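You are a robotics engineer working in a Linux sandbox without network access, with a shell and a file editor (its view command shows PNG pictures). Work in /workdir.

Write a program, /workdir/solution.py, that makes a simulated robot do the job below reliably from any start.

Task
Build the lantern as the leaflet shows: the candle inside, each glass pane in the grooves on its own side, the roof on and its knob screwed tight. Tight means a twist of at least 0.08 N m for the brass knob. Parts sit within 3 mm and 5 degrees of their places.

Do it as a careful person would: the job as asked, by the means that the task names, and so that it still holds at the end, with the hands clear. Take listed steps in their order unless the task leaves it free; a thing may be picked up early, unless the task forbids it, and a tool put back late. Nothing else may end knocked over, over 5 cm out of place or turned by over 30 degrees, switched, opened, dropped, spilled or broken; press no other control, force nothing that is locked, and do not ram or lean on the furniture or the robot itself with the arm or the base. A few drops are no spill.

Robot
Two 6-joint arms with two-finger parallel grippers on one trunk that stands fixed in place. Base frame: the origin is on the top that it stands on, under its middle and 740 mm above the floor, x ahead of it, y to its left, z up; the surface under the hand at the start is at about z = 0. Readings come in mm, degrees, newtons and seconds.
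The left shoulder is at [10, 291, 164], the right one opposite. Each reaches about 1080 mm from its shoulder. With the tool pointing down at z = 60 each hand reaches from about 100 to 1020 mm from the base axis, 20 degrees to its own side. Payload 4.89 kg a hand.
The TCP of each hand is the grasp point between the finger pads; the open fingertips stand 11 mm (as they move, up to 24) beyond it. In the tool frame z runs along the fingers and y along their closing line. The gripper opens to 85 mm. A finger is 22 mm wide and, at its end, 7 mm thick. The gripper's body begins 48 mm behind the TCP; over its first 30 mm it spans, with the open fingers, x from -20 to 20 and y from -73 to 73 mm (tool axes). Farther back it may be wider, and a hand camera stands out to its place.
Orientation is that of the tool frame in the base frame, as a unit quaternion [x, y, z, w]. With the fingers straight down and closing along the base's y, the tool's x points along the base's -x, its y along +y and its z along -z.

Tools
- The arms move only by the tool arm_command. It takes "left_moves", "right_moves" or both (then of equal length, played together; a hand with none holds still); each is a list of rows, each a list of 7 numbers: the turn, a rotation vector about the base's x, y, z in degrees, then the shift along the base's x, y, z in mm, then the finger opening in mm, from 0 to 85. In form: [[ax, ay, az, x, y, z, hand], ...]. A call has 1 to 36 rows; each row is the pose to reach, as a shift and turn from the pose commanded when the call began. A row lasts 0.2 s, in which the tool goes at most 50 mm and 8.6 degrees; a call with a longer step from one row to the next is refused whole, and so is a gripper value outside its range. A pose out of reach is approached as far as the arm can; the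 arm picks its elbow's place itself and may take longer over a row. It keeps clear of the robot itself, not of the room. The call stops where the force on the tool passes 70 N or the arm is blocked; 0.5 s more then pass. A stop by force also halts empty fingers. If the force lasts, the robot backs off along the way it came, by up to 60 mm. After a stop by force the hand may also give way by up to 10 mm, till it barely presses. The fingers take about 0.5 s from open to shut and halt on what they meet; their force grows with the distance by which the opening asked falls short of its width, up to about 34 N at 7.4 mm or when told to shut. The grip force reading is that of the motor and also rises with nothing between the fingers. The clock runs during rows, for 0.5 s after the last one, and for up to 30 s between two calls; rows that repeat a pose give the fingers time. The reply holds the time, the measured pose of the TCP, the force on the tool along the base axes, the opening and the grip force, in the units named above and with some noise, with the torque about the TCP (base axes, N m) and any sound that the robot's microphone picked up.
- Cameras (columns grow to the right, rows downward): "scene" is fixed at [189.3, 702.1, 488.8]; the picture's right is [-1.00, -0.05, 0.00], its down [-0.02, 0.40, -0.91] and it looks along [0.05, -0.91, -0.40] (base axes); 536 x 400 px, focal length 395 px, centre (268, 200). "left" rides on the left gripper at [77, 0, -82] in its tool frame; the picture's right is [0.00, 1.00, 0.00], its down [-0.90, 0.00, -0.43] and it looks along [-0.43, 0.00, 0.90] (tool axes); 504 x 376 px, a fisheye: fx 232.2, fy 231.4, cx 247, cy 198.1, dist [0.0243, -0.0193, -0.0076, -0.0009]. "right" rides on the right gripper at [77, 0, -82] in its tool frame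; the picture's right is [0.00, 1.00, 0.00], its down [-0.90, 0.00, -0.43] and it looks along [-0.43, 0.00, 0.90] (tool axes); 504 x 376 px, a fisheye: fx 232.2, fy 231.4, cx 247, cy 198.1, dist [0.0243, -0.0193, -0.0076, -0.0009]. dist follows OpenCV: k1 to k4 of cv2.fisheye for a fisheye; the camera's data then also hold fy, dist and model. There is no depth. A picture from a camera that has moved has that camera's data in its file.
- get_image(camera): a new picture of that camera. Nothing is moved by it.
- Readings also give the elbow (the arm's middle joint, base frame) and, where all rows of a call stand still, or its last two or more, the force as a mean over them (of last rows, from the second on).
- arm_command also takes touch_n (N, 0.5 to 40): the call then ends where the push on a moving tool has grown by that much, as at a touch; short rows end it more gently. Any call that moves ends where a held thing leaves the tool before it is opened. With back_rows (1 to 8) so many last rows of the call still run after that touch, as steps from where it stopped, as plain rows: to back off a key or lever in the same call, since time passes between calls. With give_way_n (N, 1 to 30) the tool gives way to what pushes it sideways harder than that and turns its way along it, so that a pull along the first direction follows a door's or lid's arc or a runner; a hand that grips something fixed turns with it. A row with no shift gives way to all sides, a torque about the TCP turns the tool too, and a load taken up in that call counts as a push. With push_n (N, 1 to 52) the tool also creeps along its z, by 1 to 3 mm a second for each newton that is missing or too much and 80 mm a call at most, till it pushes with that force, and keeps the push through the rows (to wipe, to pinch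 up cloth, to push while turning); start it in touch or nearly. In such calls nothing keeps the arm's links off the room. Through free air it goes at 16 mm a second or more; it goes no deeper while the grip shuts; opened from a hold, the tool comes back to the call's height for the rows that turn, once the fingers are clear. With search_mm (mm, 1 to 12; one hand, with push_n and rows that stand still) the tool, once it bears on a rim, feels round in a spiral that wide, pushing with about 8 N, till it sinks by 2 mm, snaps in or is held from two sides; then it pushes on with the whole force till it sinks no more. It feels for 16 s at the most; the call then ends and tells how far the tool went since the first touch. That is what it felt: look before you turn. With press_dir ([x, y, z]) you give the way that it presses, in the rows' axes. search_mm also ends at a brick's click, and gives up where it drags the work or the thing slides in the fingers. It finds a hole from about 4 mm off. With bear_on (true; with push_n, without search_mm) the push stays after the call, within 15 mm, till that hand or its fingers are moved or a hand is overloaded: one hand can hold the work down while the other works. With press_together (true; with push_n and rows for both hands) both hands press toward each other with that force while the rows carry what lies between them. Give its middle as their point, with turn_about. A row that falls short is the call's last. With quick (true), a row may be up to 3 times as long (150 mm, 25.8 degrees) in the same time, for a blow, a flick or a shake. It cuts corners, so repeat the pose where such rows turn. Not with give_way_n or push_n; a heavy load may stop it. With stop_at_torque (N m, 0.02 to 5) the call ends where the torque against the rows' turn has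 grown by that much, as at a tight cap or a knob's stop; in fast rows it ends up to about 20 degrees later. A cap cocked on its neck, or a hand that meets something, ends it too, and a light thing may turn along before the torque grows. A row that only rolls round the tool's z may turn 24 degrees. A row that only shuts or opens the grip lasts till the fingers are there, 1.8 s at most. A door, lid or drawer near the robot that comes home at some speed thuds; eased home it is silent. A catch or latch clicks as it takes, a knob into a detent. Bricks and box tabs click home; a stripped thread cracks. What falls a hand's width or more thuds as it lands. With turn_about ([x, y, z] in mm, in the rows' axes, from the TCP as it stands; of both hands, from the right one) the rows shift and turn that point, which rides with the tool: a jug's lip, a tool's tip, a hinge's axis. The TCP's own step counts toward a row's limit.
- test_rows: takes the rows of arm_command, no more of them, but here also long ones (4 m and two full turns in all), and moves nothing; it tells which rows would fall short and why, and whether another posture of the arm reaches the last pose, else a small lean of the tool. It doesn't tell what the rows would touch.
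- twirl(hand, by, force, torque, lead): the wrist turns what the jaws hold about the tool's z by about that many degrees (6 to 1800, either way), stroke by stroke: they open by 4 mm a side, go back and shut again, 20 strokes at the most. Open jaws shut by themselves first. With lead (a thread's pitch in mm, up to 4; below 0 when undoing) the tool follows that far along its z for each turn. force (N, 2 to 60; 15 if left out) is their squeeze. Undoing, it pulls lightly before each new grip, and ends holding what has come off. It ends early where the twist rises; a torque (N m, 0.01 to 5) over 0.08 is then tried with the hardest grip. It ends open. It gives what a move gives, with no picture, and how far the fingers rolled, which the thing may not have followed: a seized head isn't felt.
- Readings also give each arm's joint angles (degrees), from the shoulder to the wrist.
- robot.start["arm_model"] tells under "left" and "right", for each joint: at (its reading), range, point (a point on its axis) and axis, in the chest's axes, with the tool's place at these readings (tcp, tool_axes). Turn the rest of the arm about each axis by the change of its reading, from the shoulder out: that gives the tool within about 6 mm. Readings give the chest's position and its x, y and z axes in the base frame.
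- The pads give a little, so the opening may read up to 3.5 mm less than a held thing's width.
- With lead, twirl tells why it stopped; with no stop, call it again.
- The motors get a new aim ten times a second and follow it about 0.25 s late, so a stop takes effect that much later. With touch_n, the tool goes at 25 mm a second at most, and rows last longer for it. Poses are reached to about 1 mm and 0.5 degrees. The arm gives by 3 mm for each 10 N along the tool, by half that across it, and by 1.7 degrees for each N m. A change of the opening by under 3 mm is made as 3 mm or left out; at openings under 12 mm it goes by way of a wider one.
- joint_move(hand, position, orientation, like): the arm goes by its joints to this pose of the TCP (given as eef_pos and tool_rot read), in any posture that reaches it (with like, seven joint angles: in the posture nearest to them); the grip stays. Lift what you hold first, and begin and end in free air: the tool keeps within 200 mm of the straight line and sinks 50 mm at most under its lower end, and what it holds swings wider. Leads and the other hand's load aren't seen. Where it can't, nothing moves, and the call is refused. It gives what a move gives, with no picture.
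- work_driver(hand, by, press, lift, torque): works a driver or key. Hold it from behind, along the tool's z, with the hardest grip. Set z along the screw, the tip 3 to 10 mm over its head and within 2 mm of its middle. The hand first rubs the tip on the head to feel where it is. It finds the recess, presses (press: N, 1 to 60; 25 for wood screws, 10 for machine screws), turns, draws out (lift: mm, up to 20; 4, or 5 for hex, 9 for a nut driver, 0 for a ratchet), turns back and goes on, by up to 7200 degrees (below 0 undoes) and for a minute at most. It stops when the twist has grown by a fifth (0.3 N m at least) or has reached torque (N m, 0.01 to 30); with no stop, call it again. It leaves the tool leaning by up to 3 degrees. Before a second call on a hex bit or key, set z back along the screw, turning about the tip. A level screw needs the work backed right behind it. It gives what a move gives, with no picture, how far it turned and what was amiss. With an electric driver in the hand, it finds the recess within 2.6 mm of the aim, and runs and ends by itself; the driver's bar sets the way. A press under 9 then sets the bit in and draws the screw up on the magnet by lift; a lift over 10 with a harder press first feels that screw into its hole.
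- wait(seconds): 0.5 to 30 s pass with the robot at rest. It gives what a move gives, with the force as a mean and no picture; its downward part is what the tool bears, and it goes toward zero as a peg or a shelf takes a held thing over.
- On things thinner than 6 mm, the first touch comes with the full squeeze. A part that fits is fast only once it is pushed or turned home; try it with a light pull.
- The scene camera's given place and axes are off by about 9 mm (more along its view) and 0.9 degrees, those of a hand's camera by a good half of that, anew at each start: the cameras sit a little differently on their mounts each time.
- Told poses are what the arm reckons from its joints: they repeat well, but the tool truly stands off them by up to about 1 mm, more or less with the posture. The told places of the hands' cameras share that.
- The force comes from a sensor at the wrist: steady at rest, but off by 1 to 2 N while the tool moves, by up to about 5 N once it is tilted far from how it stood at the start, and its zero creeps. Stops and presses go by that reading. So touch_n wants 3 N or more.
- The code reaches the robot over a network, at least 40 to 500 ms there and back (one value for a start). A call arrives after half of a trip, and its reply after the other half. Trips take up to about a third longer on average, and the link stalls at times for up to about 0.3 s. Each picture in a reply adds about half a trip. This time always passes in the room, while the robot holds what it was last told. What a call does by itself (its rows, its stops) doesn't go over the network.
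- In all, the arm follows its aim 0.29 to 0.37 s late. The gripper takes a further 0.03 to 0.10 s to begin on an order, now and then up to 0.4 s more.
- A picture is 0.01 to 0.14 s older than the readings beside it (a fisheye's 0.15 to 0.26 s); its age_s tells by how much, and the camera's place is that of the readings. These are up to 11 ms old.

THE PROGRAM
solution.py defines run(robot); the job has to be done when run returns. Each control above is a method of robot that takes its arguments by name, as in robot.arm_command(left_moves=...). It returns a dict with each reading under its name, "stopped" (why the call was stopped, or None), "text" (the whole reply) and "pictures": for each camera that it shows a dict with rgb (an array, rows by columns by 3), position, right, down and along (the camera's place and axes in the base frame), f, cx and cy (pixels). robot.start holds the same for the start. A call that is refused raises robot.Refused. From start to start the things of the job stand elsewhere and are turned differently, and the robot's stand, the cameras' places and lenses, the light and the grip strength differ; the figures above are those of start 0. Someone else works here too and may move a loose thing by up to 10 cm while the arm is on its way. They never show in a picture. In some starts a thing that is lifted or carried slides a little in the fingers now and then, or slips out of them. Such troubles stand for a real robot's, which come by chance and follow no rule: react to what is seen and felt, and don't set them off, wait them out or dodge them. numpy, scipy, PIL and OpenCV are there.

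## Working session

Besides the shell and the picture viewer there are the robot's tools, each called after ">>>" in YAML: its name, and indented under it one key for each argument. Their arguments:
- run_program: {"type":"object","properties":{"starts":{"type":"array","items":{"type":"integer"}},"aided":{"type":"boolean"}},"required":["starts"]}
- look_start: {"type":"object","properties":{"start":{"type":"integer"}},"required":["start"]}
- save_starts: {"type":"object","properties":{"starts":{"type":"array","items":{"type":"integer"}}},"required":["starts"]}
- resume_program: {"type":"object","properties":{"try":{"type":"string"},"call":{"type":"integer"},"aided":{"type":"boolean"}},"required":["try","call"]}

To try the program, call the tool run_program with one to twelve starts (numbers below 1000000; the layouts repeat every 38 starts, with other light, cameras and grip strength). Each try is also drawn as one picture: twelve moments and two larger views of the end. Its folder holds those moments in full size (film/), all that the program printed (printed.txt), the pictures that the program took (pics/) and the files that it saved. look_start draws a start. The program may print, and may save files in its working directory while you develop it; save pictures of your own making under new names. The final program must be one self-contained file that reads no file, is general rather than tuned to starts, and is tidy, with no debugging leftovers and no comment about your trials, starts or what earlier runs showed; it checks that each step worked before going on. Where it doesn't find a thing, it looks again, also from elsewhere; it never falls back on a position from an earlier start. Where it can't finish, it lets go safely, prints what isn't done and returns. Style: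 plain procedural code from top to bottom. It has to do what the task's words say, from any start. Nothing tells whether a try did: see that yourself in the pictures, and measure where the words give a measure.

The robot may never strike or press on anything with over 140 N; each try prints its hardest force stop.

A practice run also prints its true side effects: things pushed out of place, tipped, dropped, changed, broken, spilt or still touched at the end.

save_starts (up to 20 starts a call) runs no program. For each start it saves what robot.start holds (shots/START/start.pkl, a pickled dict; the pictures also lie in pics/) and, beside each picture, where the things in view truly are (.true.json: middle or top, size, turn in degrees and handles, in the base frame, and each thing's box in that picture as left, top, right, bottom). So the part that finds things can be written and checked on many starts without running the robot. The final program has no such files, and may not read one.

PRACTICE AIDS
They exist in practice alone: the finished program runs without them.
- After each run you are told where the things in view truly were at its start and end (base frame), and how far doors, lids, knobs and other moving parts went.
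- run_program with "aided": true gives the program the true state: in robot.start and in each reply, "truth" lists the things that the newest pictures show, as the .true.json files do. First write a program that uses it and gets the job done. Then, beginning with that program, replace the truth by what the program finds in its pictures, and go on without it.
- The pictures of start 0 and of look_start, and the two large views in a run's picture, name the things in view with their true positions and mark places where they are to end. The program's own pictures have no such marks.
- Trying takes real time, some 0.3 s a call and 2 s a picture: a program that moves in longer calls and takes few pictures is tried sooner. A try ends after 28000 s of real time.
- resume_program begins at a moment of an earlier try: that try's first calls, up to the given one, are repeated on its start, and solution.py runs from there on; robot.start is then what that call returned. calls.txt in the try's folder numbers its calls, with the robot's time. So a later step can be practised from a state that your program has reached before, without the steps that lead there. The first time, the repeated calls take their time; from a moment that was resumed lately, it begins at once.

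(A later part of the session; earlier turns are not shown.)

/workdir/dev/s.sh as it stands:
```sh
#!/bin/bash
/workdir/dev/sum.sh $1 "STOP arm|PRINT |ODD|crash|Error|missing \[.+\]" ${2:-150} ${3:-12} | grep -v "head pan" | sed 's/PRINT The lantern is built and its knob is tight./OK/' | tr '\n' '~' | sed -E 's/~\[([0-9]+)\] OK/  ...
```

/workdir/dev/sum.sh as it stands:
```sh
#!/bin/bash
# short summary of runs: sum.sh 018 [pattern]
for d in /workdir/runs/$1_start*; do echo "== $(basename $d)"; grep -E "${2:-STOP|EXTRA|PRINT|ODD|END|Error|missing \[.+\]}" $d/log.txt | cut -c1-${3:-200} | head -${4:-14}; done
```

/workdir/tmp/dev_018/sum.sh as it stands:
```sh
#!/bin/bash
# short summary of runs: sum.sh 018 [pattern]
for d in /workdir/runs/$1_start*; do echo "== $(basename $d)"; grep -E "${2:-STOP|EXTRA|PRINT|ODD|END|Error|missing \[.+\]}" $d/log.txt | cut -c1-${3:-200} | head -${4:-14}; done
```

>>> run_program:
  starts: [139,157,158,159,160,161,162,163,164,165,166,167]
  aided: true

```text
start 139: the program ran to its end; ended at 1138 s after 601 calls; force stops 0; side effects: none; picture: runs/052_start139/film.png
truly, at the start (base frame, mm): lantern base middle [140.0, 59.0, 15.0], turned 92.0 degrees; grooved post middle [390.0, -136.0, 71.0], turned 89.0 degrees; grooved post middle [389.0, -184.0, 71.0], turned 179.0 degrees; grooved post middle [389.0, -232.0, 71.0], turned 89.0 degrees; grooved post middle [388.0, -280.0, 71.0], turned 179.0 degrees; battery candle middle [181.0, -78.0, 17.0], turned -46.0 degrees; glass pane middle [165.0, 225.0, 60.0], turned -129.0 degrees; glass pane middle [367.0, 332.0, 60.0], turned -60.0 degrees; glass pane middle [236.0, 314.0, 60.0], turned -129.0 degrees; glass pane middle [427.0, 235.0,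 60.0], turned -60.0 degrees; copper roof middle [66.0, -204.0, 32.0], turned -86.0 degrees; brass knob middle [389.0, 1.0, 13.0], turned 72.0 degrees; lantern leaflet middle [631.0, 76.0, 133.0], turned -88.0 degrees; post holder middle [389.0, -208.0, 11.0], turned -91.0 degrees; pane holder middle [397.0, 284.0, 10.0], turned -60.0 degrees
truly, at the end (base frame, mm): lantern base middle [140.0, 58.0, 15.0], turned 92.0 degrees; grooved post middle [184.0, 105.0, 69.0], turned -177.0 degrees; grooved post middle [187.0, 15.0, 69.0], turned 92.0 degrees; grooved post middle [94.0, 102.0, 69.0], turned -88.0 degrees; grooved post middle [97.0, 12.0, 69.0], turned 3.0 degrees; battery candle middle [140.0, 58.0, 39.0], turned -44.0 degrees; glass pane middle [142.0, 13.0, 76.0], turned 2.0 degrees; glass pane middle [186.0, 60.0, 76.0], turned -88.0 degrees; glass pane middle [139.0, 104.0, 76.0], turned 2.0 degrees; glass pane middle [95.0, 57.0, 76.0], turned -88.0 degrees; copper roof middle [140.0, 58.0, 157.0], turned 93.0 degrees; brass knob middle [140.0, 58.0, 191.0], turned 75.0 degrees

start 157: the program ran to its end; ended at 1098 s after 548 calls; force stops 0; side effects: none; picture: runs/052_start157/film.png
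truly, at the start (base frame, mm): lantern base middle [299.0, 53.0, 15.0], turned -172.0 degrees; grooved post middle [380.0, -121.0, 71.0], turned 101.0 degrees; grooved post middle [389.0, -168.0, 71.0], turned -169.0 degrees; grooved post middle [398.0, -215.0, 71.0], turned 101.0 degrees; grooved post middle [407.0, -262.0, 71.0], turned -169.0 degrees; battery candle middle [240.0, -140.0, 17.0], turned -114.0 degrees; glass pane middle [163.0, 165.0, 60.0], turned -71.0 degrees; glass pane middle [277.0, 309.0, 60.0], turned -94.0 degrees; glass pane middle [130.0, 275.0, 60.0], turned -71.0 degrees; glass pane middle [271.0, 195.0, 60.0], turned -94.0 degrees; copper roof middle [188.0, -287.0, 32.0], turned 137.0 degrees; brass knob middle [402.0, 108.0, 13.0], turned 67.0 degrees; pane holder middle [274.0, 252.0, 10.0], turned -94.0 degrees; lantern leaflet middle [593.0, 27.0, 133.0], turned -79.0 degrees; pane holder middle [146.0, 220.0, 10.0], turned -71.0 degrees; post holder middle [394.0, -192.0, 11.0], turned -79.0 degrees
truly, at the end (base frame, mm): lantern base middle [300.0, 53.0, 15.0], turned 176.0 degrees; grooved post middle [258.0, 101.0, 69.0], turned -93.0 degrees; grooved post middle [348.0, 95.0, 69.0], turned 176.0 degrees; grooved post middle [252.0, 11.0, 69.0], turned -4.0 degrees; glass pane middle [297.0, 8.0, 76.0], turned 176.0 degrees; glass pane middle [303.0, 98.0, 76.0], turned 177.0 degrees; glass pane middle [255.0, 56.0, 76.0], turned 86.0 degrees; copper roof middle [300.0, 53.0, 157.0], turned 177.0 degrees; brass knob middle [300.0, 53.0, 191.0], turned -169.0 degrees

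start 158: the program ran to its end; ended at 956 s after 528 calls; force stops 0; side effects: none; picture: runs/052_start158/film.png
truly, at the start (base frame, mm): lantern base middle [277.0, -13.0, 15.0], turned 125.0 degrees; grooved post middle [423.0, -75.0, 71.0], turned 93.0 degrees; grooved post middle [426.0, -123.0, 71.0], turned -177.0 degrees; grooved post middle [429.0, -171.0, 71.0], turned 93.0 degrees; grooved post middle [431.0, -219.0, 71.0], turned -177.0 degrees; battery candle middle [402.0, 82.0, 17.0], turned -93.0 degrees; glass pane middle [199.0, 235.0, 60.0], turned -88.0 degrees; glass pane middle [289.0, 336.0, 60.0], turned -83.0 degrees; glass pane middle [195.0, 349.0, 60.0], turned -88.0 degrees; glass pane middle [306.0, 223.0, 60.0], turned -83.0 degrees; copper roof middle [206.0, -240.0, 32.0], turned 27.0 degrees; brass knob middle [381.0, 200.0, 13.0], turned -54.0 degrees; post holder middle [427.0, -147.0, 11.0], turned -87.0 degrees; lantern leaflet middle [619.0, 143.0, 133.0], turned -82.0 degrees; pane holder middle [297.0, 280.0, 10.0], turned -83.0 degrees
truly, at the end (base frame, mm): lantern base middle [277.0, -12.0, 15.0], turned 122.0 degrees; grooved post middle [215.0, 2.0, 69.0], turned -58.0 degrees; grooved post middle [339.0, -27.0, 69.0], turned 122.0 degrees; grooved post middle [292.0, 49.0, 69.0], turned -148.0 degrees; grooved post middle [263.0, -74.0, 69.0], turned 33.0 degrees; battery candle middle [277.0, -12.0, 39.0], turned -121.0 degrees; glass pane middle [301.0, -51.0, 76.0], turned 32.0 degrees; glass pane middle [315.0, 12.0, 76.0], turned 122.0 degrees; glass pane middle [239.0, -36.0, 76.0], turned 122.0 degrees; copper roof middle [277.0, -12.0, 157.0], turned 122.0 degrees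; brass knob middle [277.0, -12.0, 191.0], turned -140.0 degrees

start 159: the program ran to its end; ended at 1022 s after 558 calls; force stops 0; side effects: none; picture: runs/052_start159/film.png
truly, at the start (base frame, mm): lantern base middle [357.0, -20.0, 15.0], turned -117.0 degrees; grooved post middle [380.0, -220.0, 71.0], turned 67.0 degrees; grooved post middle [361.0, -265.0, 71.0], turned 157.0 degrees; grooved post middle [342.0, -309.0, 71.0], turned 67.0 degrees; grooved post middle [323.0, -353.0, 71.0], turned 157.0 degrees; battery candle middle [164.0, -45.0, 17.0], turned -176.0 degrees; glass pane middle [202.0, 78.0, 60.0], turned -58.0 degrees; glass pane middle [323.0, 272.0, 60.0], turned -54.0 degrees; glass pane middle [142.0, 175.0, 60.0], turned -58.0 degrees; glass pane middle [391.0, 181.0, 60.0], turned -54.0 degrees; copper roof middle [117.0, -212.0, 32.0], turned 45.0 degrees; lantern leaflet middle [620.0, 9.0, 133.0], turned -78.0 degrees; pane holder middle [357.0, 226.0, 10.0], turned -54.0 degrees; post holder middle [351.0, -287.0, 11.0], turned -113.0 degrees
truly, at the end (base frame, mm): lantern base middle [356.0, -20.0, 15.0], turned -124.0 degrees; grooved post middle [294.0, -32.0, 69.0], turned -34.0 degrees; grooved post middle [344.0, 43.0, 69.0], turned -124.0 degrees; glass pane middle [319.0, 5.0, 76.0], turned 57.0 degrees; glass pane middle [332.0, -58.0, 76.0], turned 147.0 degrees; copper roof middle [357.0, -20.0, 157.0], turned 57.0 degrees; brass knob middle [357.0, -20.0, 191.0], turned 19.0 degrees

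start 160: the program ran to its end; ended at 964 s after 504 calls; force stops 0; side effects: none; picture: runs/052_start160/film.png
truly, at the start (base frame, mm): lantern base middle [257.0, 10.0, 15.0], turned 3.0 degrees; grooved post middle [365.0, -178.0, 71.0], turned 93.0 degrees; grooved post middle [368.0, -225.0, 71.0], turned -177.0 degrees; grooved post middle [371.0, -273.0, 71.0], turned 93.0 degrees; grooved post middle [374.0, -321.0, 71.0], turned -177.0 degrees; battery candle middle [281.0, -101.0, 17.0], turned 22.0 degrees; glass pane middle [268.0, 212.0, 60.0], turned -62.0 degrees; glass pane middle [397.0, 267.0, 60.0], turned -77.0 degrees; glass pane middle [215.0, 312.0, 60.0], turned -62.0 degrees; glass pane middle [426.0, 156.0, 60.0], turned -77.0 degrees; copper roof middle [198.0, -242.0, 32.0], turned 17.0 degrees; brass knob middle [444.0, -138.0, 13.0], turned -143.0 degrees; lantern leaflet middle [644.0, 44.0, 133.0], turned -84.0 degrees; post holder middle [369.0, -249.0, 11.0], turned -87.0 degrees; pane holder middle [411.0, 211.0, 10.0], turned -77.0 degrees
truly, at the end (base frame, mm): lantern base middle [257.0, 10.0, 15.0], turned 3.0 degrees; grooved post middle [304.0, -33.0, 69.0], turned 93.0 degrees; grooved post middle [209.0, 53.0, 69.0], turned -87.0 degrees; grooved post middle [214.0, -38.0, 69.0], turned 3.0 degrees; glass pane middle [260.0, -35.0, 76.0], turned -177.0 degrees; glass pane middle [211.0, 8.0, 76.0], turned -87.0 degrees; copper roof middle [257.0, 10.0, 157.0], turned 4.0 degrees; brass knob middle [257.0, 10.0, 191.0], turned -137.0 degrees

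start 161: the program ran to its end; ended at 959 s after 510 calls; force stops 0; side effects: none; picture: runs/052_start161/film.png
truly, at the start (base frame, mm): lantern base middle [358.0, 46.0, 15.0], turned 107.0 degrees; grooved post middle [414.0, -137.0, 71.0], turned 72.0 degrees; grooved post middle [399.0, -182.0, 71.0], turned 162.0 degrees; grooved post middle [385.0, -228.0, 71.0], turned 72.0 degrees; grooved post middle [370.0, -274.0, 71.0], turned 162.0 degrees; battery candle middle [164.0, 77.0, 17.0], turned 48.0 degrees; glass pane middle [186.0, 179.0, 60.0], turned -101.0 degrees; glass pane middle [334.0, 316.0, 60.0], turned -97.0 degrees; glass pane middle [208.0, 290.0, 60.0], turned -101.0 degrees; glass pane middle [323.0, 203.0, 60.0], turned -97.0 degrees; copper roof middle [95.0, -164.0, 32.0], turned -151.0 degrees; brass knob middle [239.0, 20.0, 13.0], turned 85.0 degrees; lantern leaflet middle [609.0, 56.0, 133.0], turned -82.0 degrees; post holder middle [392.0, -205.0, 11.0], turned -108.0 degrees; pane holder middle [329.0, 260.0, 10.0], turned -97.0 degrees
truly, at the end (base frame, mm): lantern base middle [358.0, 46.0, 15.0], turned 107.0 degrees; grooved post middle [302.0, 75.0, 69.0], turned -73.0 degrees; grooved post middle [388.0, 102.0, 69.0], turned -162.0 degrees; grooved post middle [329.0, -11.0, 69.0], turned 18.0 degrees; grooved post middle [415.0, 16.0, 69.0], turned 108.0 degrees; battery candle middle [358.0, 46.0, 39.0], turned 126.0 degrees; glass pane middle [371.0, 3.0, 76.0], turned 18.0 degrees; glass pane middle [401.0, 60.0, 76.0], turned 108.0 degrees; glass pane middle [344.0, 89.0, 76.0], turned -162.0 degrees; glass pane middle [315.0, 32.0, 76.0], turned 107.0 degrees; copper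 roof middle [358.0, 46.0, 157.0], turned -72.0 degrees; brass knob middle [358.0, 46.0, 191.0], turned 104.0 degrees

start 162: the program ran to its end; ended at 1190 s after 577 calls; force stops 0; side effects: none; picture: runs/052_start162/film.png
truly, at the start (base frame, mm): lantern base middle [262.0, 1.0, 15.0], turned -101.0 degrees; grooved post middle [350.0, -159.0, 71.0], turned 110.0 degrees; grooved post middle [367.0, -204.0, 71.0], turned -160.0 degrees; grooved post middle [383.0, -249.0, 71.0], turned 110.0 degrees; grooved post middle [400.0, -294.0, 71.0], turned -160.0 degrees; battery candle middle [380.0, 26.0, 17.0], turned 0.0 degrees; glass pane middle [188.0, 261.0, 60.0], turned -110.0 degrees; glass pane middle [386.0, 303.0, 60.0], turned -95.0 degrees; glass pane middle [227.0, 368.0, 60.0], turned -110.0 degrees; glass pane middle [378.0, 189.0, 60.0], turned -95.0 degrees; copper roof middle [232.0, -245.0, 32.0], turned 93.0 degrees; brass knob middle [403.0, -45.0, 13.0], turned 6.0 degrees; lantern leaflet middle [578.0, 129.0, 133.0], turned -94.0 degrees; pane holder middle [382.0, 246.0, 10.0], turned -95.0 degrees; post holder middle [375.0, -227.0, 11.0], turned -70.0 degrees; pane holder middle [206.0, 315.0, 10.0], turned -110.0 degrees
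truly, at the end (base frame, mm): lantern base middle [262.0, 2.0, 15.0], turned -104.0 degrees; grooved post middle [295.0, -53.0, 69.0], turned 76.0 degrees; grooved post middle [228.0, 56.0, 69.0], turned -104.0 degrees; grooved post middle [316.0, 35.0, 69.0], turned 167.0 degrees; grooved post middle [207.0, -31.0, 69.0], turned -13.0 degrees; battery candle middle [261.0, 2.0, 39.0], turned 16.0 degrees; glass pane middle [306.0, -9.0, 76.0], turned -103.0 degrees; glass pane middle [272.0, 46.0, 76.0], turned 166.0 degrees; glass pane middle [218.0, 12.0, 76.0], turned -104.0 degrees; glass pane middle [250.0, -42.0, 76.0], turned 166.0 degrees; copper roof middle [261.0, 2.0, 157.0], turned 77.0 degrees; brass knob middle [261.0, 2.0, 191.0], turned 84.0 degrees

start 163: the program ran to its end; ended at 1103 s after 608 calls; force stops 0; side effects: none; picture: runs/052_start163/film.png
truly, at the start (base frame, mm): lantern base middle [170.0, 163.0, 15.0], turned 142.0 degrees; grooved post middle [326.0, -62.0, 71.0], turned 93.0 degrees; grooved post middle [329.0, -110.0, 71.0], turned -177.0 degrees; grooved post middle [332.0, -158.0, 71.0], turned 93.0 degrees; grooved post middle [334.0, -206.0, 71.0], turned -177.0 degrees; battery candle middle [398.0, -294.0, 17.0], turned -16.0 degrees; glass pane middle [277.0, 319.0, 60.0], turned -88.0 degrees; glass pane middle [404.0, 251.0, 60.0], turned -109.0 degrees; glass pane middle [273.0, 433.0, 60.0], turned -88.0 degrees; glass pane middle [369.0, 143.0, 60.0], turned -109.0 degrees; copper roof middle [139.0, -122.0, 32.0], turned 133.0 degrees; brass knob middle [378.0, 32.0, 13.0], turned -63.0 degrees; lantern leaflet middle [600.0, 126.0, 133.0], turned -98.0 degrees; pane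 holder middle [387.0, 197.0, 10.0], turned -109.0 degrees; post holder middle [330.0, -134.0, 11.0], turned -87.0 degrees; pane holder middle [274.0, 376.0, 10.0], turned -88.0 degrees
truly, at the end (base frame, mm): lantern base middle [170.0, 162.0, 15.0], turned 142.0 degrees; grooved post middle [178.0, 99.0, 69.0], turned 52.0 degrees; grooved post middle [107.0, 154.0, 69.0], turned -38.0 degrees; grooved post middle [233.0, 170.0, 69.0], turned 143.0 degrees; grooved post middle [162.0, 225.0, 69.0], turned -128.0 degrees; battery candle middle [169.0, 163.0, 39.0], turned -23.0 degrees; glass pane middle [205.0, 135.0, 76.0], turned -128.0 degrees; glass pane middle [197.0, 198.0, 76.0], turned 143.0 degrees; glass pane middle [134.0, 190.0, 76.0], turned 52.0 degrees; glass pane middle [142.0, 127.0, 76.0], turned 142.0 degrees; copper roof middle [170.0, 162.0, 157.0], turned 143.0 degrees; brass knob middle [170.0, 162.0, 191.0], turned -68.0 degrees

start 164: the program ran to its end; ended at 1169 s after 561 calls; force stops 0; side effects: none; picture: runs/052_start164/film.png
truly, at the start (base frame, mm): lantern base middle [187.0, -64.0, 15.0], turned -82.0 degrees; grooved post middle [438.0, -78.0, 71.0], turned 76.0 degrees; grooved post middle [427.0, -124.0, 71.0], turned 166.0 degrees; grooved post middle [416.0, -171.0, 71.0], turned 76.0 degrees; grooved post middle [404.0, -218.0, 71.0], turned 166.0 degrees; battery candle middle [114.0, -190.0, 17.0], turned -109.0 degrees; glass pane middle [234.0, 167.0, 60.0], turned -65.0 degrees; glass pane middle [389.0, 178.0, 60.0], turned -73.0 degrees; glass pane middle [185.0, 270.0, 60.0], turned -65.0 degrees; glass pane middle [425.0, 70.0, 60.0], turned -73.0 degrees; copper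 roof middle [272.0, -326.0, 32.0], turned 102.0 degrees; brass knob middle [85.0, -128.0, 13.0], turned -151.0 degrees; lantern leaflet middle [637.0, 47.0, 133.0], turned -101.0 degrees; pane holder middle [407.0, 124.0, 10.0], turned -73.0 degrees; post holder middle [421.0, -148.0, 11.0], turned -104.0 degrees; pane holder middle [208.0, 218.0, 10.0], turned -65.0 degrees
truly, at the end (base frame, mm): lantern base middle [187.0, -64.0, 15.0], turned -86.0 degrees; grooved post middle [145.0, -112.0, 69.0], turned 5.0 degrees; grooved post middle [235.0, -106.0, 69.0], turned 94.0 degrees; grooved post middle [229.0, -16.0, 69.0], turned -176.0 degrees; grooved post middle [139.0, -22.0, 69.0], turned -86.0 degrees; battery candle middle [187.0, -65.0, 39.0], turned -106.0 degrees; glass pane middle [190.0, -109.0, 76.0], turned 4.0 degrees; glass pane middle [232.0, -61.0, 76.0], turned -86.0 degrees; glass pane middle [184.0, -19.0, 76.0], turned -176.0 degrees; glass pane middle [142.0, -67.0, 76.0], turned -86.0 degrees; copper roof middle [187.0, -64.0, 157.0], turned -175.0 degrees; brass knob middle [187.0, -64.0, 191.0], turned -139.0 degrees

start 165: the program ran to its end; ended at 1010 s after 525 calls; force stops 0; side effects: none; picture: runs/052_start165/film.png
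truly, at the start (base frame, mm): lantern base middle [314.0, 53.0, 15.0], turned 130.0 degrees; grooved post middle [382.0, -115.0, 71.0], turned 84.0 degrees; grooved post middle [377.0, -163.0, 71.0], turned 174.0 degrees; grooved post middle [373.0, -211.0, 71.0], turned 84.0 degrees; grooved post middle [368.0, -259.0, 71.0], turned 174.0 degrees; battery candle middle [534.0, -289.0, 17.0], turned -136.0 degrees; glass pane middle [108.0, 170.0, 60.0], turned -105.0 degrees; glass pane middle [409.0, 351.0, 60.0], turned -91.0 degrees; glass pane middle [137.0, 280.0, 60.0], turned -105.0 degrees; glass pane middle [409.0, 237.0, 60.0], turned -91.0 degrees; copper roof middle [248.0, -214.0, 32.0], turned 84.0 degrees; brass knob middle [107.0, 27.0, 13.0], turned -156.0 degrees; pane holder middle [409.0, 294.0, 10.0], turned -91.0 degrees; pane holder middle [121.0, 225.0, 10.0], turned -105.0 degrees; lantern leaflet middle [608.0, 54.0, 133.0], turned -92.0 degrees; post holder middle [375.0, -187.0, 11.0], turned -96.0 degrees
truly, at the end (base frame, mm): lantern base middle [313.0, 52.0, 15.0], turned 122.0 degrees; grooved post middle [299.0, -10.0, 69.0], turned 33.0 degrees; grooved post middle [251.0, 66.0, 69.0], turned -57.0 degrees; glass pane middle [276.0, 28.0, 76.0], turned 123.0 degrees; copper roof middle [314.0, 52.0, 157.0], turned 123.0 degrees; brass knob middle [314.0, 52.0, 191.0], turned 59.0 degrees

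start 166: the program ran to its end; ended at 1485 s after 639 calls; force stops 0; side effects: none; picture: runs/052_start166/film.png
truly, at the start (base frame, mm): lantern base middle [235.0, 67.0, 15.0], turned -88.0 degrees; grooved post middle [465.0, -53.0, 71.0], turned 73.0 degrees; grooved post middle [450.0, -99.0, 71.0], turned 163.0 degrees; grooved post middle [436.0, -145.0, 71.0], turned 73.0 degrees; grooved post middle [422.0, -191.0, 71.0], turned 163.0 degrees; battery candle middle [196.0, 196.0, 17.0], turned -14.0 degrees; glass pane middle [227.0, 305.0, 60.0], turned -74.0 degrees; glass pane middle [335.0, 410.0, 60.0], turned -96.0 degrees; glass pane middle [196.0, 414.0, 60.0], turned -74.0 degrees; glass pane middle [326.0, 296.0, 60.0], turned -96.0 degrees; copper roof middle [92.0, -238.0, 32.0], turned -28.0 degrees; brass knob middle [364.0, 196.0, 13.0], turned -121.0 degrees; lantern leaflet middle [640.0, 48.0, 133.0], turned -86.0 degrees; post holder middle [443.0, -122.0, 11.0], turned -107.0 degrees; pane holder middle [331.0, 353.0, 10.0], turned -96.0 degrees
truly, at the end (base frame, mm): lantern base middle [235.0, 67.0, 15.0], turned -88.0 degrees; grooved post middle [190.0, 20.0, 69.0], turned 2.0 degrees; grooved post middle [244.0, 22.0, 69.0], turned 92.0 degrees; grooved post middle [436.0, -145.0, 71.0], turned 73.0 degrees; grooved post middle [281.0, 17.0, 53.0], turned 93.0 degrees; battery candle middle [234.0, 67.0, 39.0], turned -11.0 degrees; glass pane middle [227.0, 305.0, 60.0], turned -74.0 degrees; glass pane middle [335.0, 410.0, 60.0], turned -96.0 degrees; glass pane middle [196.0, 414.0, 60.0], turned -74.0 degrees; glass pane middle [326.0, 296.0, 60.0], turned -96.0 degrees; copper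 roof middle [92.0, -238.0, 32.0], turned -28.0 degrees; brass knob middle [364.0, 196.0, 13.0], turned -121.0 degrees

start 167: the program ran to its end; ended at 1199 s after 546 calls; force stops 0; side effects: none; picture: runs/052_start167/film.png
truly, at the start (base frame, mm): lantern base middle [319.0, -15.0, 15.0], turned 76.0 degrees; grooved post middle [406.0, -174.0, 71.0], turned 76.0 degrees; grooved post middle [394.0, -220.0, 71.0], turned 166.0 degrees; grooved post middle [382.0, -267.0, 71.0], turned 76.0 degrees; grooved post middle [371.0, -313.0, 71.0], turned 166.0 degrees; battery candle middle [112.0, -173.0, 17.0], turned 66.0 degrees; glass pane middle [240.0, 175.0, 60.0], turned -105.0 degrees; glass pane middle [436.0, 250.0, 60.0], turned -83.0 degrees; glass pane middle [269.0, 286.0, 60.0], turned -105.0 degrees; glass pane middle [452.0, 138.0, 60.0], turned -83.0 degrees; copper roof middle [227.0, -345.0, 32.0], turned 20.0 degrees; brass knob middle [458.0, -412.0, 13.0], turned -136.0 degrees; lantern leaflet middle [622.0, -95.0, 133.0], turned -96.0 degrees; post holder middle [388.0, -243.0, 11.0], turned -104.0 degrees; pane holder middle [444.0, 194.0, 10.0], turned -83.0 degrees; pane holder middle [253.0, 231.0, 10.0], turned -105.0 degrees
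truly, at the end (base frame, mm): lantern base middle [319.0, -15.0, 15.0], turned 63.0 degrees; grooved post middle [380.0, 5.0, 69.0], turned 153.0 degrees; grooved post middle [259.0, -34.0, 69.0], turned -27.0 degrees; grooved post middle [299.0, 46.0, 69.0], turned -117.0 degrees; glass pane middle [339.0, 26.0, 76.0], turned 153.0 degrees; glass pane middle [279.0, 6.0, 76.0], turned -117.0 degrees; glass pane middle [299.0, -55.0, 76.0], turned 153.0 degrees; copper roof middle [319.0, -15.0, 157.0], turned -26.0 degrees; brass knob middle [319.0, -15.0, 191.0], turned -126.0 degrees
```

```bash
cd /workdir; dev/s.sh 052 170 14
```

```text
== 052_start139
[447] STOP arm_command stopped in row 4 (right hand): the held thing left the tool; the commanded pose is now the measured one
[447] PRINT At the roof: the right arm stopped: stopped in row 4 (right hand): the held thing left the tool; the commanded pose is now the measured one. OK@601
== 052_start157 OK@548
== 052_start158 OK@528
== 052_start159
[76] PRINT At the candle: the candle is not where it was. OK@558
== 052_start160 OK@504
== 052_start161 OK@510
== 052_start162
[265] PRINT At the red: the left arm stopped: it fell short. OK@577
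== 052_start163
[389] PRINT At the green: no free way for the left arm. OK@608
== 052_start164
[108] PRINT At the post 1: cannot tell where a post's grooves are. OK@561
== 052_start165 OK@525
== 052_start166
[175] PRINT At the post 2: the post 2 is not to be seen in its place.
[192]   ODD {'name': 'grooved post', 'centre': [245.0, 22.0, 69.0], 'size': [16.0, 16.0, 130.0], 'yaw': 92.0, 'tilt': 40, 'foot_top_z': [14.0, 124.0]}
[210]   ODD {'name': 'grooved post', 'centre': [245.0, 22.0, 69.0], 'size': [16.0, 16.0, 130.0], 'yaw': 92.0, 'tilt': 40, 'foot_top_z': [14.0, 124.0]}
[214] PRINT At the post 2: the post 2 is not where it was.
[231]   ODD {'name': 'grooved post', 'centre': [245.0, 22.0, 69.0], 'size': [16.0, 16.0, 130.0], 'yaw': 92.0, 'tilt': 40, 'foot_top_z': [14.0, 124.0]}
[249]   ODD {'name': 'grooved post', 'centre': [245.0, 22.0, 69.0], 'size': [16.0, 16.0, 130.0], 'yaw': 92.0, 'tilt': 40, 'foot_top_z': [14.0, 124.0]}
[249] missing ['post 2']
[249] PRINT At the post 2: the post 2 is not to be seen.
[268]   ODD {'name': 'grooved post', 'centre': [245.0, 22.0, 69.0], 'size': [16.0, 16.0, 130.0], 'yaw': 92.0, 'tilt': 40, 'foot_top_z': [14.0, 124.0]}
[286]   ODD {'name': 'grooved post', 'centre': [245.0, 22.0, 69.0], 'size': [16.0, 16.0, 130.0], 'yaw': 92.0, 'tilt': 40, 'foot_top_z': [14.0, 124.0]}
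[286] missing ['post 2']
[286] PRINT At the post 2: the post 2 is not to be seen.
[305]   ODD {'name': 'grooved post', 'centre': [245.0, 22.0, 69.0], 'size': [16.0, 16.0, 130.0], 'yaw': 92.0, 'tilt': 40, 'foot_top_z': [14.0, 124.0]}
[323]   ODD {'name': 'grooved post', 'centre': [245.0, 22.0, 69.0], 'size': [16.0, 16.0, 130.0], 'yaw': 92.0, 'tilt': 40, 'foot_top_z': [14.0, 124.0]}
== 052_start167 OK@546
```

View /workdir/runs/052_start166/film.png

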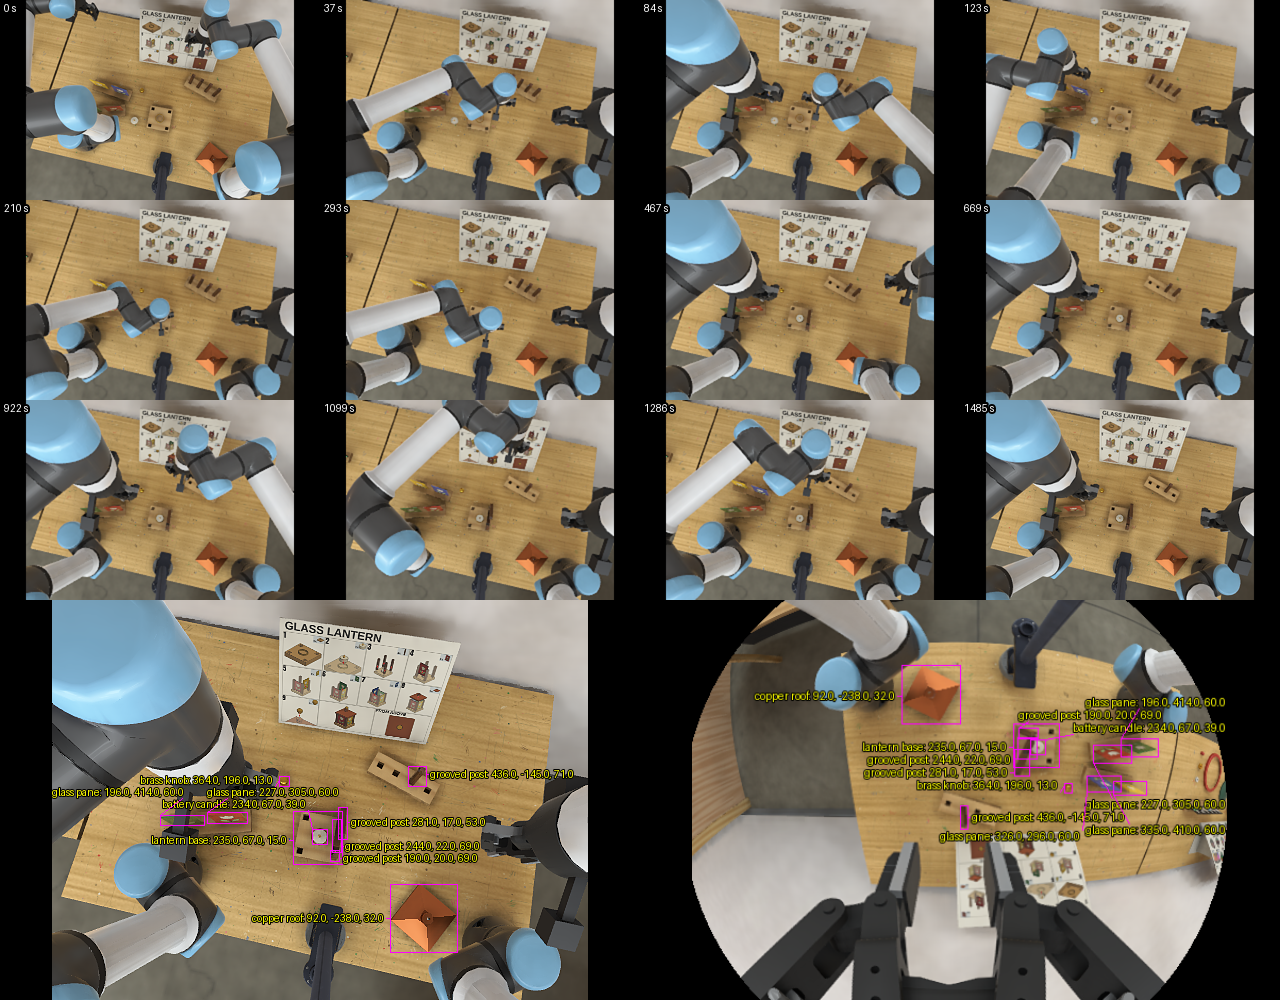

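```bash
cd /workdir; awk -F'[][]' '$2>=136 && $2<=215' runs/052_start166/log.txt | grep -v "found\|ODD" | cut -c1-220; sed -n 165,176p runs/052_start166/calls.txt | cut -c1-250
```

```text
[138]   peck post 1 off [-0.2 -0.2] -> above 0.1 l t288.9 p[190.9, 20.7, 113.9] F[-0.4, -0.3, 1.0] T[0.07, -0.06, 0.04] gap 15.8
[143]   fit post 1 v[30] s2 q[0.96] d[-0.29 -0.28  0.  ] r[0.   0.   0.77] [190.98  20.93   4.  ] y2.93 l[0. 0.] | err [-1.   0.9  0. ] yaw 0.9 tilt 0
[143]   shows post 1 True False
[143] TAKE post 2 cpu 59
[143]   plan post 2 11.4 left lean 0
[147]   fit post 2 v[31] s2 q[0.96] d[-0. -0.  0.] r[0.  0.  0.4] [448.23 -98.29   6.  ] y-17.09 l[0. 0.] | err [-1.8  0.7  0. ] yaw -0.1 tilt 0
[151]   fit post 2 v[31, 32] s4 q[0.84 0.93] d[0.74 0.34 0.  ] r[0.   0.   2.86] [449.04 -98.18   6.  ] y-14.22 l[0. 0.] | err [-1.   0.8  0. ] yaw 2.8 tilt 0
[151]   fit post 2 v[31, 32] s4 q[0.85 0.85] d[0.67 0.04 0.  ] r[  0.     0.   -13.66] [448.9  -98.24   6.  ] y-12.75 l[0. 0.] | err [-1.1  0.8  0. ] yaw 4.3 tilt 0
[151]   fit post 2 v[31, 32] s4 q[0.62 0.7 ] d[1.52 2.6  0.  ] r[0.  0.  7.6] [450.97 -97.03   6.  ] y-27.49 l[0. 0.] | err [ 1.  2. -0.] yaw -10.5 tilt 0
[151]   fit post 2 v[31, 32] s4 q[0.65 0.4 ] d[-1.12  1.18 -0.  ] r[ 0.    0.   -1.64] [446.79 -97.53   6.  ] y17.27 l[0. 0.] | err [-3.2  1.5 -0. ] yaw 34.3 tilt 0
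[151]   fit post 2 v[31, 32] s4 q[0.63 0.4 ] d[-0.77  0.03 -0.  ] r[0.   0.   5.73] [447.79 -97.66   6.  ] y-47.35 l[0. 0.] | err [-2.2  1.3 -0. ] yaw -30.4 tilt 0
[151]   fit post 2 v[32] s2 q[0.99] d[ 0.17 -0.47  0.  ] r[ 0.    0.   -1.41] [449.09 -98.67   6.  ] y-15.64 l[0. 0.] | err [-0.9  0.3  0. ] yaw 1.4 tilt 0
[151]   grooves [0.05 0.02 1.44 1.78 0.   0.   0.59 1.34]
[153]   weight -0.8
[157]   ends post 2 v33 d[-1.3  0. ] pitch 0.0 | err [-1.6 -0.8  0. ] yaw 1.3 tilt 0
[157]   fit post 2 v[33] s0 q[0.43] d[ 0.2  0.  -0. ] r[0.   0.1  0.07] [448.06 -99.7    6.  ] y164.37 l[ 0.07 -0.04] | err [-1.9 -0.8  0. ] yaw 1.4 tilt 0
[159]   weight 0.2
[159] PUT left grip [ -0.4   -1.23 109.9 ] y89.93 l[0.1  0.18]
[163]   ends post 2 v34 d[-0.1 -5.6] pitch 0.4 | err [-2.9  0.4  9.9] yaw 0.4 tilt 0
[163]   fit post 2 v[34] s0 q[0.72] d[-0.4  0.  -0. ] r[0.   0.18 0.03] [292.7   70.34 157.9 ] y92.43 l[ 0.35 -0.13] | err [-2.9  0.2  9.9] yaw 0.4 tilt 0
[163]   fit base v[34] s4 q[0.92] d[-0.25 -0.59  0.  ] r[0.   0.   0.12] [234.3   67.29   0.  ] y2.28 l[0. 0.] | err [-0.7  0.3  0. ] yaw 0.3 tilt 0
[167]   ends post 2 v35 d[0.1 0.4] pitch 0.0 | err [-2.6  0.8  9.8] yaw 0.4 tilt 1
[167]   fit post 2 v[35] s0 q[0.78] d[-0.01  0.   -0.  ] r[0.   0.05 0.04] [280.22  38.89  87.79] y92.44 l[ 0.12 -0.06] | err [-2.6  0.8  9.8] yaw 0.4 tilt 1
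[167]   fit base v[35] s1.0 q[0.89] d[0.21 0.42 0.  ] r[0.  0.  0.1] [234.49  67.72   0.  ] y2.38 l[0. 0.] | err [-0.5  0.7  0. ] yaw 0.4 tilt 0
[170]   peck post 2 off [ 0.3 -0.4] -> above -1.3 l t346.6 p[282.4, 24.1, 117.8] F[-2.0, -0.7, 12.2] T[0.16, 0.02, 0.04] gap 15.8
[175]   fit post 2 v[36] s2 q[0.12] d[-0.22 -0.49  0.  ] r[0.   0.   0.14] [281.82  24.42   4.  ] y92.52 l[0. 0.] | err [36.8  2.4  0. ] yaw 0.5 tilt 40
[175]   shows post 2 False False
[175] PRINT At the post 2: the post 2 is not to be seen in its place.
[175] STOCK l t354.1 p[282.4, 24.2, 166.2] F[-0.3, -0.2, -0.3] T[0.06, -0.03, -0.01] gap 33.1 None
[210] FIND [37, 38, 39, 40, 41, 42, 43, 44]
[210] missing []
[210] SPOT post 2 [228.  24.  38.] yaw 0 score 0.29
[210] TAKE post 2 cpu 129
[210]   plan post 2 9.4 right lean 0
[214]   fit post 2 v[45] s2 q[0.27] d[ 0.02 -0.01  0.  ] r[ 0.    0.   -0.18] [206.85  26.94   0.  ] y-45.94 l[0. 0.] | err [16.8  6.9 -4. ] yaw 42.1 tilt 2
[214] PRINT At the post 2: the post 2 is not where it was.
[214] STOCK r t447.9 p[245.4, 83.6, 190.2] F[-0.2, 0.1, -0.3] T[0.0, -0.03, 0.01] gap 36.0 None
165 334.8 s arm_command
166 336.3 s wait
167 336.7 s get_image
168 338.4 s arm_command
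169 340.1 s arm_command
170 346.6 s arm_command
171 349.3 s arm_command
172 351.3 s arm_command
173 352.8 s arm_command
174 354.1 s wait
175 354.6 s get_image
176 356.7 s wait
```

```bash
cd /workdir; awk -F'[][]' '$2>=215' runs/052_start166/log.txt | grep -v "found\|ODD\|  fit" | cut -c1-200 | head -90
```

```text
[249] FIND [46, 47, 48, 49, 50, 51, 52, 53]
[249] missing ['post 2']
[249] SPOT post 2 [548. -76.  30.] yaw 108 score 0.25
[249] PRINT At the post 2: the post 2 is not to be seen.
[249] STOCK r t505.7 p[189.0, -170.1, 640.0] F[-0.2, 0.1, -0.7] T[0.01, -0.03, 0.0] gap 36.0 None
[286] FIND [54, 55, 56, 57, 58, 59, 60, 61]
[286] missing ['post 2']
[286] SPOT post 2 [552. -80.  30.] yaw -90 score 0.30
[286] PRINT At the post 2: the post 2 is not to be seen.
[286] STOCK r t600.0 p[189.1, -170.6, 640.6] F[-0.1, 0.3, -0.5] T[-0.02, -0.03, 0.0] gap 36.0 None
[323] FIND [62, 63, 64, 65, 66, 67, 68, 69]
[323] missing []
[323] SPOT post 2 [228.  24.  38.] yaw 0 score 0.32
[323] TAKE post 2 cpu 328
[323]   plan post 2 4.4 left lean 0
[327] PRINT At the post 2: the post 2 is not where it was.
[327] STOCK l t734.4 p[162.4, -35.2, 190.3] F[-0.5, -0.3, 0.1] T[0.05, -0.09, 0.0] gap 36.4 None
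[362] FIND [71, 72, 73, 74, 75, 76, 77, 78]
[362] missing ['post 2']
[362] SPOT post 2 [552. -96.  30.] yaw -96 score 0.25
[362] PRINT At the post 2: the post 2 is not to be seen.
[362] STOCK l t796.3 p[189.3, 170.0, 639.4] F[-0.8, -1.4, 0.2] T[0.22, -0.11, -0.02] gap 36.4 None
[399] FIND [79, 80, 81, 82, 83, 84, 85, 86]
[399] missing []
[399] SPOT post 2 [548. -60.  38.] yaw 90 score 0.25
[399] TAKE post 2 cpu 446
[399]   plan post 2 6.0 right lean 0
[407]   grooves [0.11 0.03 1.94 2.16 0.   0.   0.57 1.49]
[409]   weight -0.3
[413]   ends post 2 v89 d[ 0.4 -0. ] pitch 0.0 | err [0.2 0.1 0. ] yaw 0.9 tilt 0
[415]   weight 0.1
[415] PUT right grip [ -0.4    0.98 110.7 ] y90.02 l[-0.16  0.14]
[419]   ends post 2 v90 d[0. 0.] pitch -0.2 | err [-0.6  0.1  0.1] yaw 0.8 tilt 0
[423]   ends post 2 v91 d[-0.3 -0.4] pitch 0.4 | err [-1.1  0.6 -0.2] yaw 0.8 tilt 0
[427]   peck post 2 off [-0.6  0.1] -> above 16.2 r t968.2 p[278.4, 21.1, 131.3] F[0.6, 0.5, 1.2] T[-0.06, -0.12, 0.01] gap 15.8
[436]   peck post 2 off [2.3 0.3] -> above 15.9 r t983.3 p[276.3, 21.6, 131.0] F[0.5, 0.6, 0.8] T[-0.07, -0.04, 0.02] gap 15.8
[445]   peck post 2 off [-2.7 -0.4] -> above -5.0 r t1001.5 p[281.2, 21.1, 110.1] F[0.6, -0.1, 0.4] T[-0.03, -0.04, 0.03] gap 15.8
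[450]   shows post 2 False False
[450] PRINT At the post 2: the post 2 is not to be seen in its place.
[450] STOCK r t1008.3 p[281.3, 21.3, 162.2] F[-0.1, 0.4, 0.1] T[-0.05, -0.02, -0.01] gap 33.1 None
[485] FIND [93, 94, 95, 96, 97, 98, 99, 100]
[485] missing ['post 2', 'post 3']
[485] SPOT post 2 [272.  24.  38.] yaw 174 score 0.36
[485] PRINT At the post 2: the post 2 is not to be seen.
[485] STOCK r t1066.4 p[190.2, -170.3, 639.9] F[0.2, 0.3, -0.3] T[-0.02, 0.02, 0.02] gap 33.1 None
[522] FIND [101, 102, 103, 104, 105, 106, 107, 108]
[522] missing ['post 2', 'post 3']
[522] SPOT post 2 [ 40. 516.  30.] yaw -90 score 0.33
[522] PRINT At the post 2: the post 2 is not to be seen.
[522] STOCK r t1159.8 p[189.9, -170.2, 639.6] F[0.5, -0.2, -0.4] T[0.04, 0.09, 0.01] gap 33.1 None
[559] FIND [109, 110, 111, 112, 113, 114, 115, 116]
[559] missing ['post 2', 'post 3']
[559] SPOT post 2 [264.  20.  30.] yaw 180 score 0.31
[559] PRINT At the post 2: the post 2 is not to be seen.
[559] STOCK r t1253.2 p[190.2, -170.7, 639.8] F[-0.1, 0.6, -0.2] T[-0.07, 0.01, 0.0] gap 33.1 None
[596] FIND [117, 118, 119, 120, 121, 122, 123, 124]
[596] missing ['post 2', 'post 3']
[596] SPOT post 2 [ -28. -372.   30.] yaw 108 score 0.32
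[596] PRINT At the post 2: the post 2 is not to be seen.
[596] STOCK r t1347.8 p[190.0, -170.5, 639.6] F[0.2, 0.8, -0.6] T[-0.12, 0.03, 0.0] gap 33.1 None
[633] FIND [125, 126, 127, 128, 129, 130, 131, 132]
[633] missing ['post 3']
[633] SPOT post 2 [256.  24.  38.] yaw 0 score 0.44
[633] TAKE post 2 cpu 765
[633]   plan post 2 8.6 left lean 0
[637] PRINT At the post 2: the post 2 is not where it was.
[639] PRINT Not done: these parts are not in the lantern: post 2, post 3, post 4, red, yellow, green, blue, roof, knob
[639] PRINT Not done: the knob is not screwed tight.
[639] END ok 1485.0 cpu 766
```

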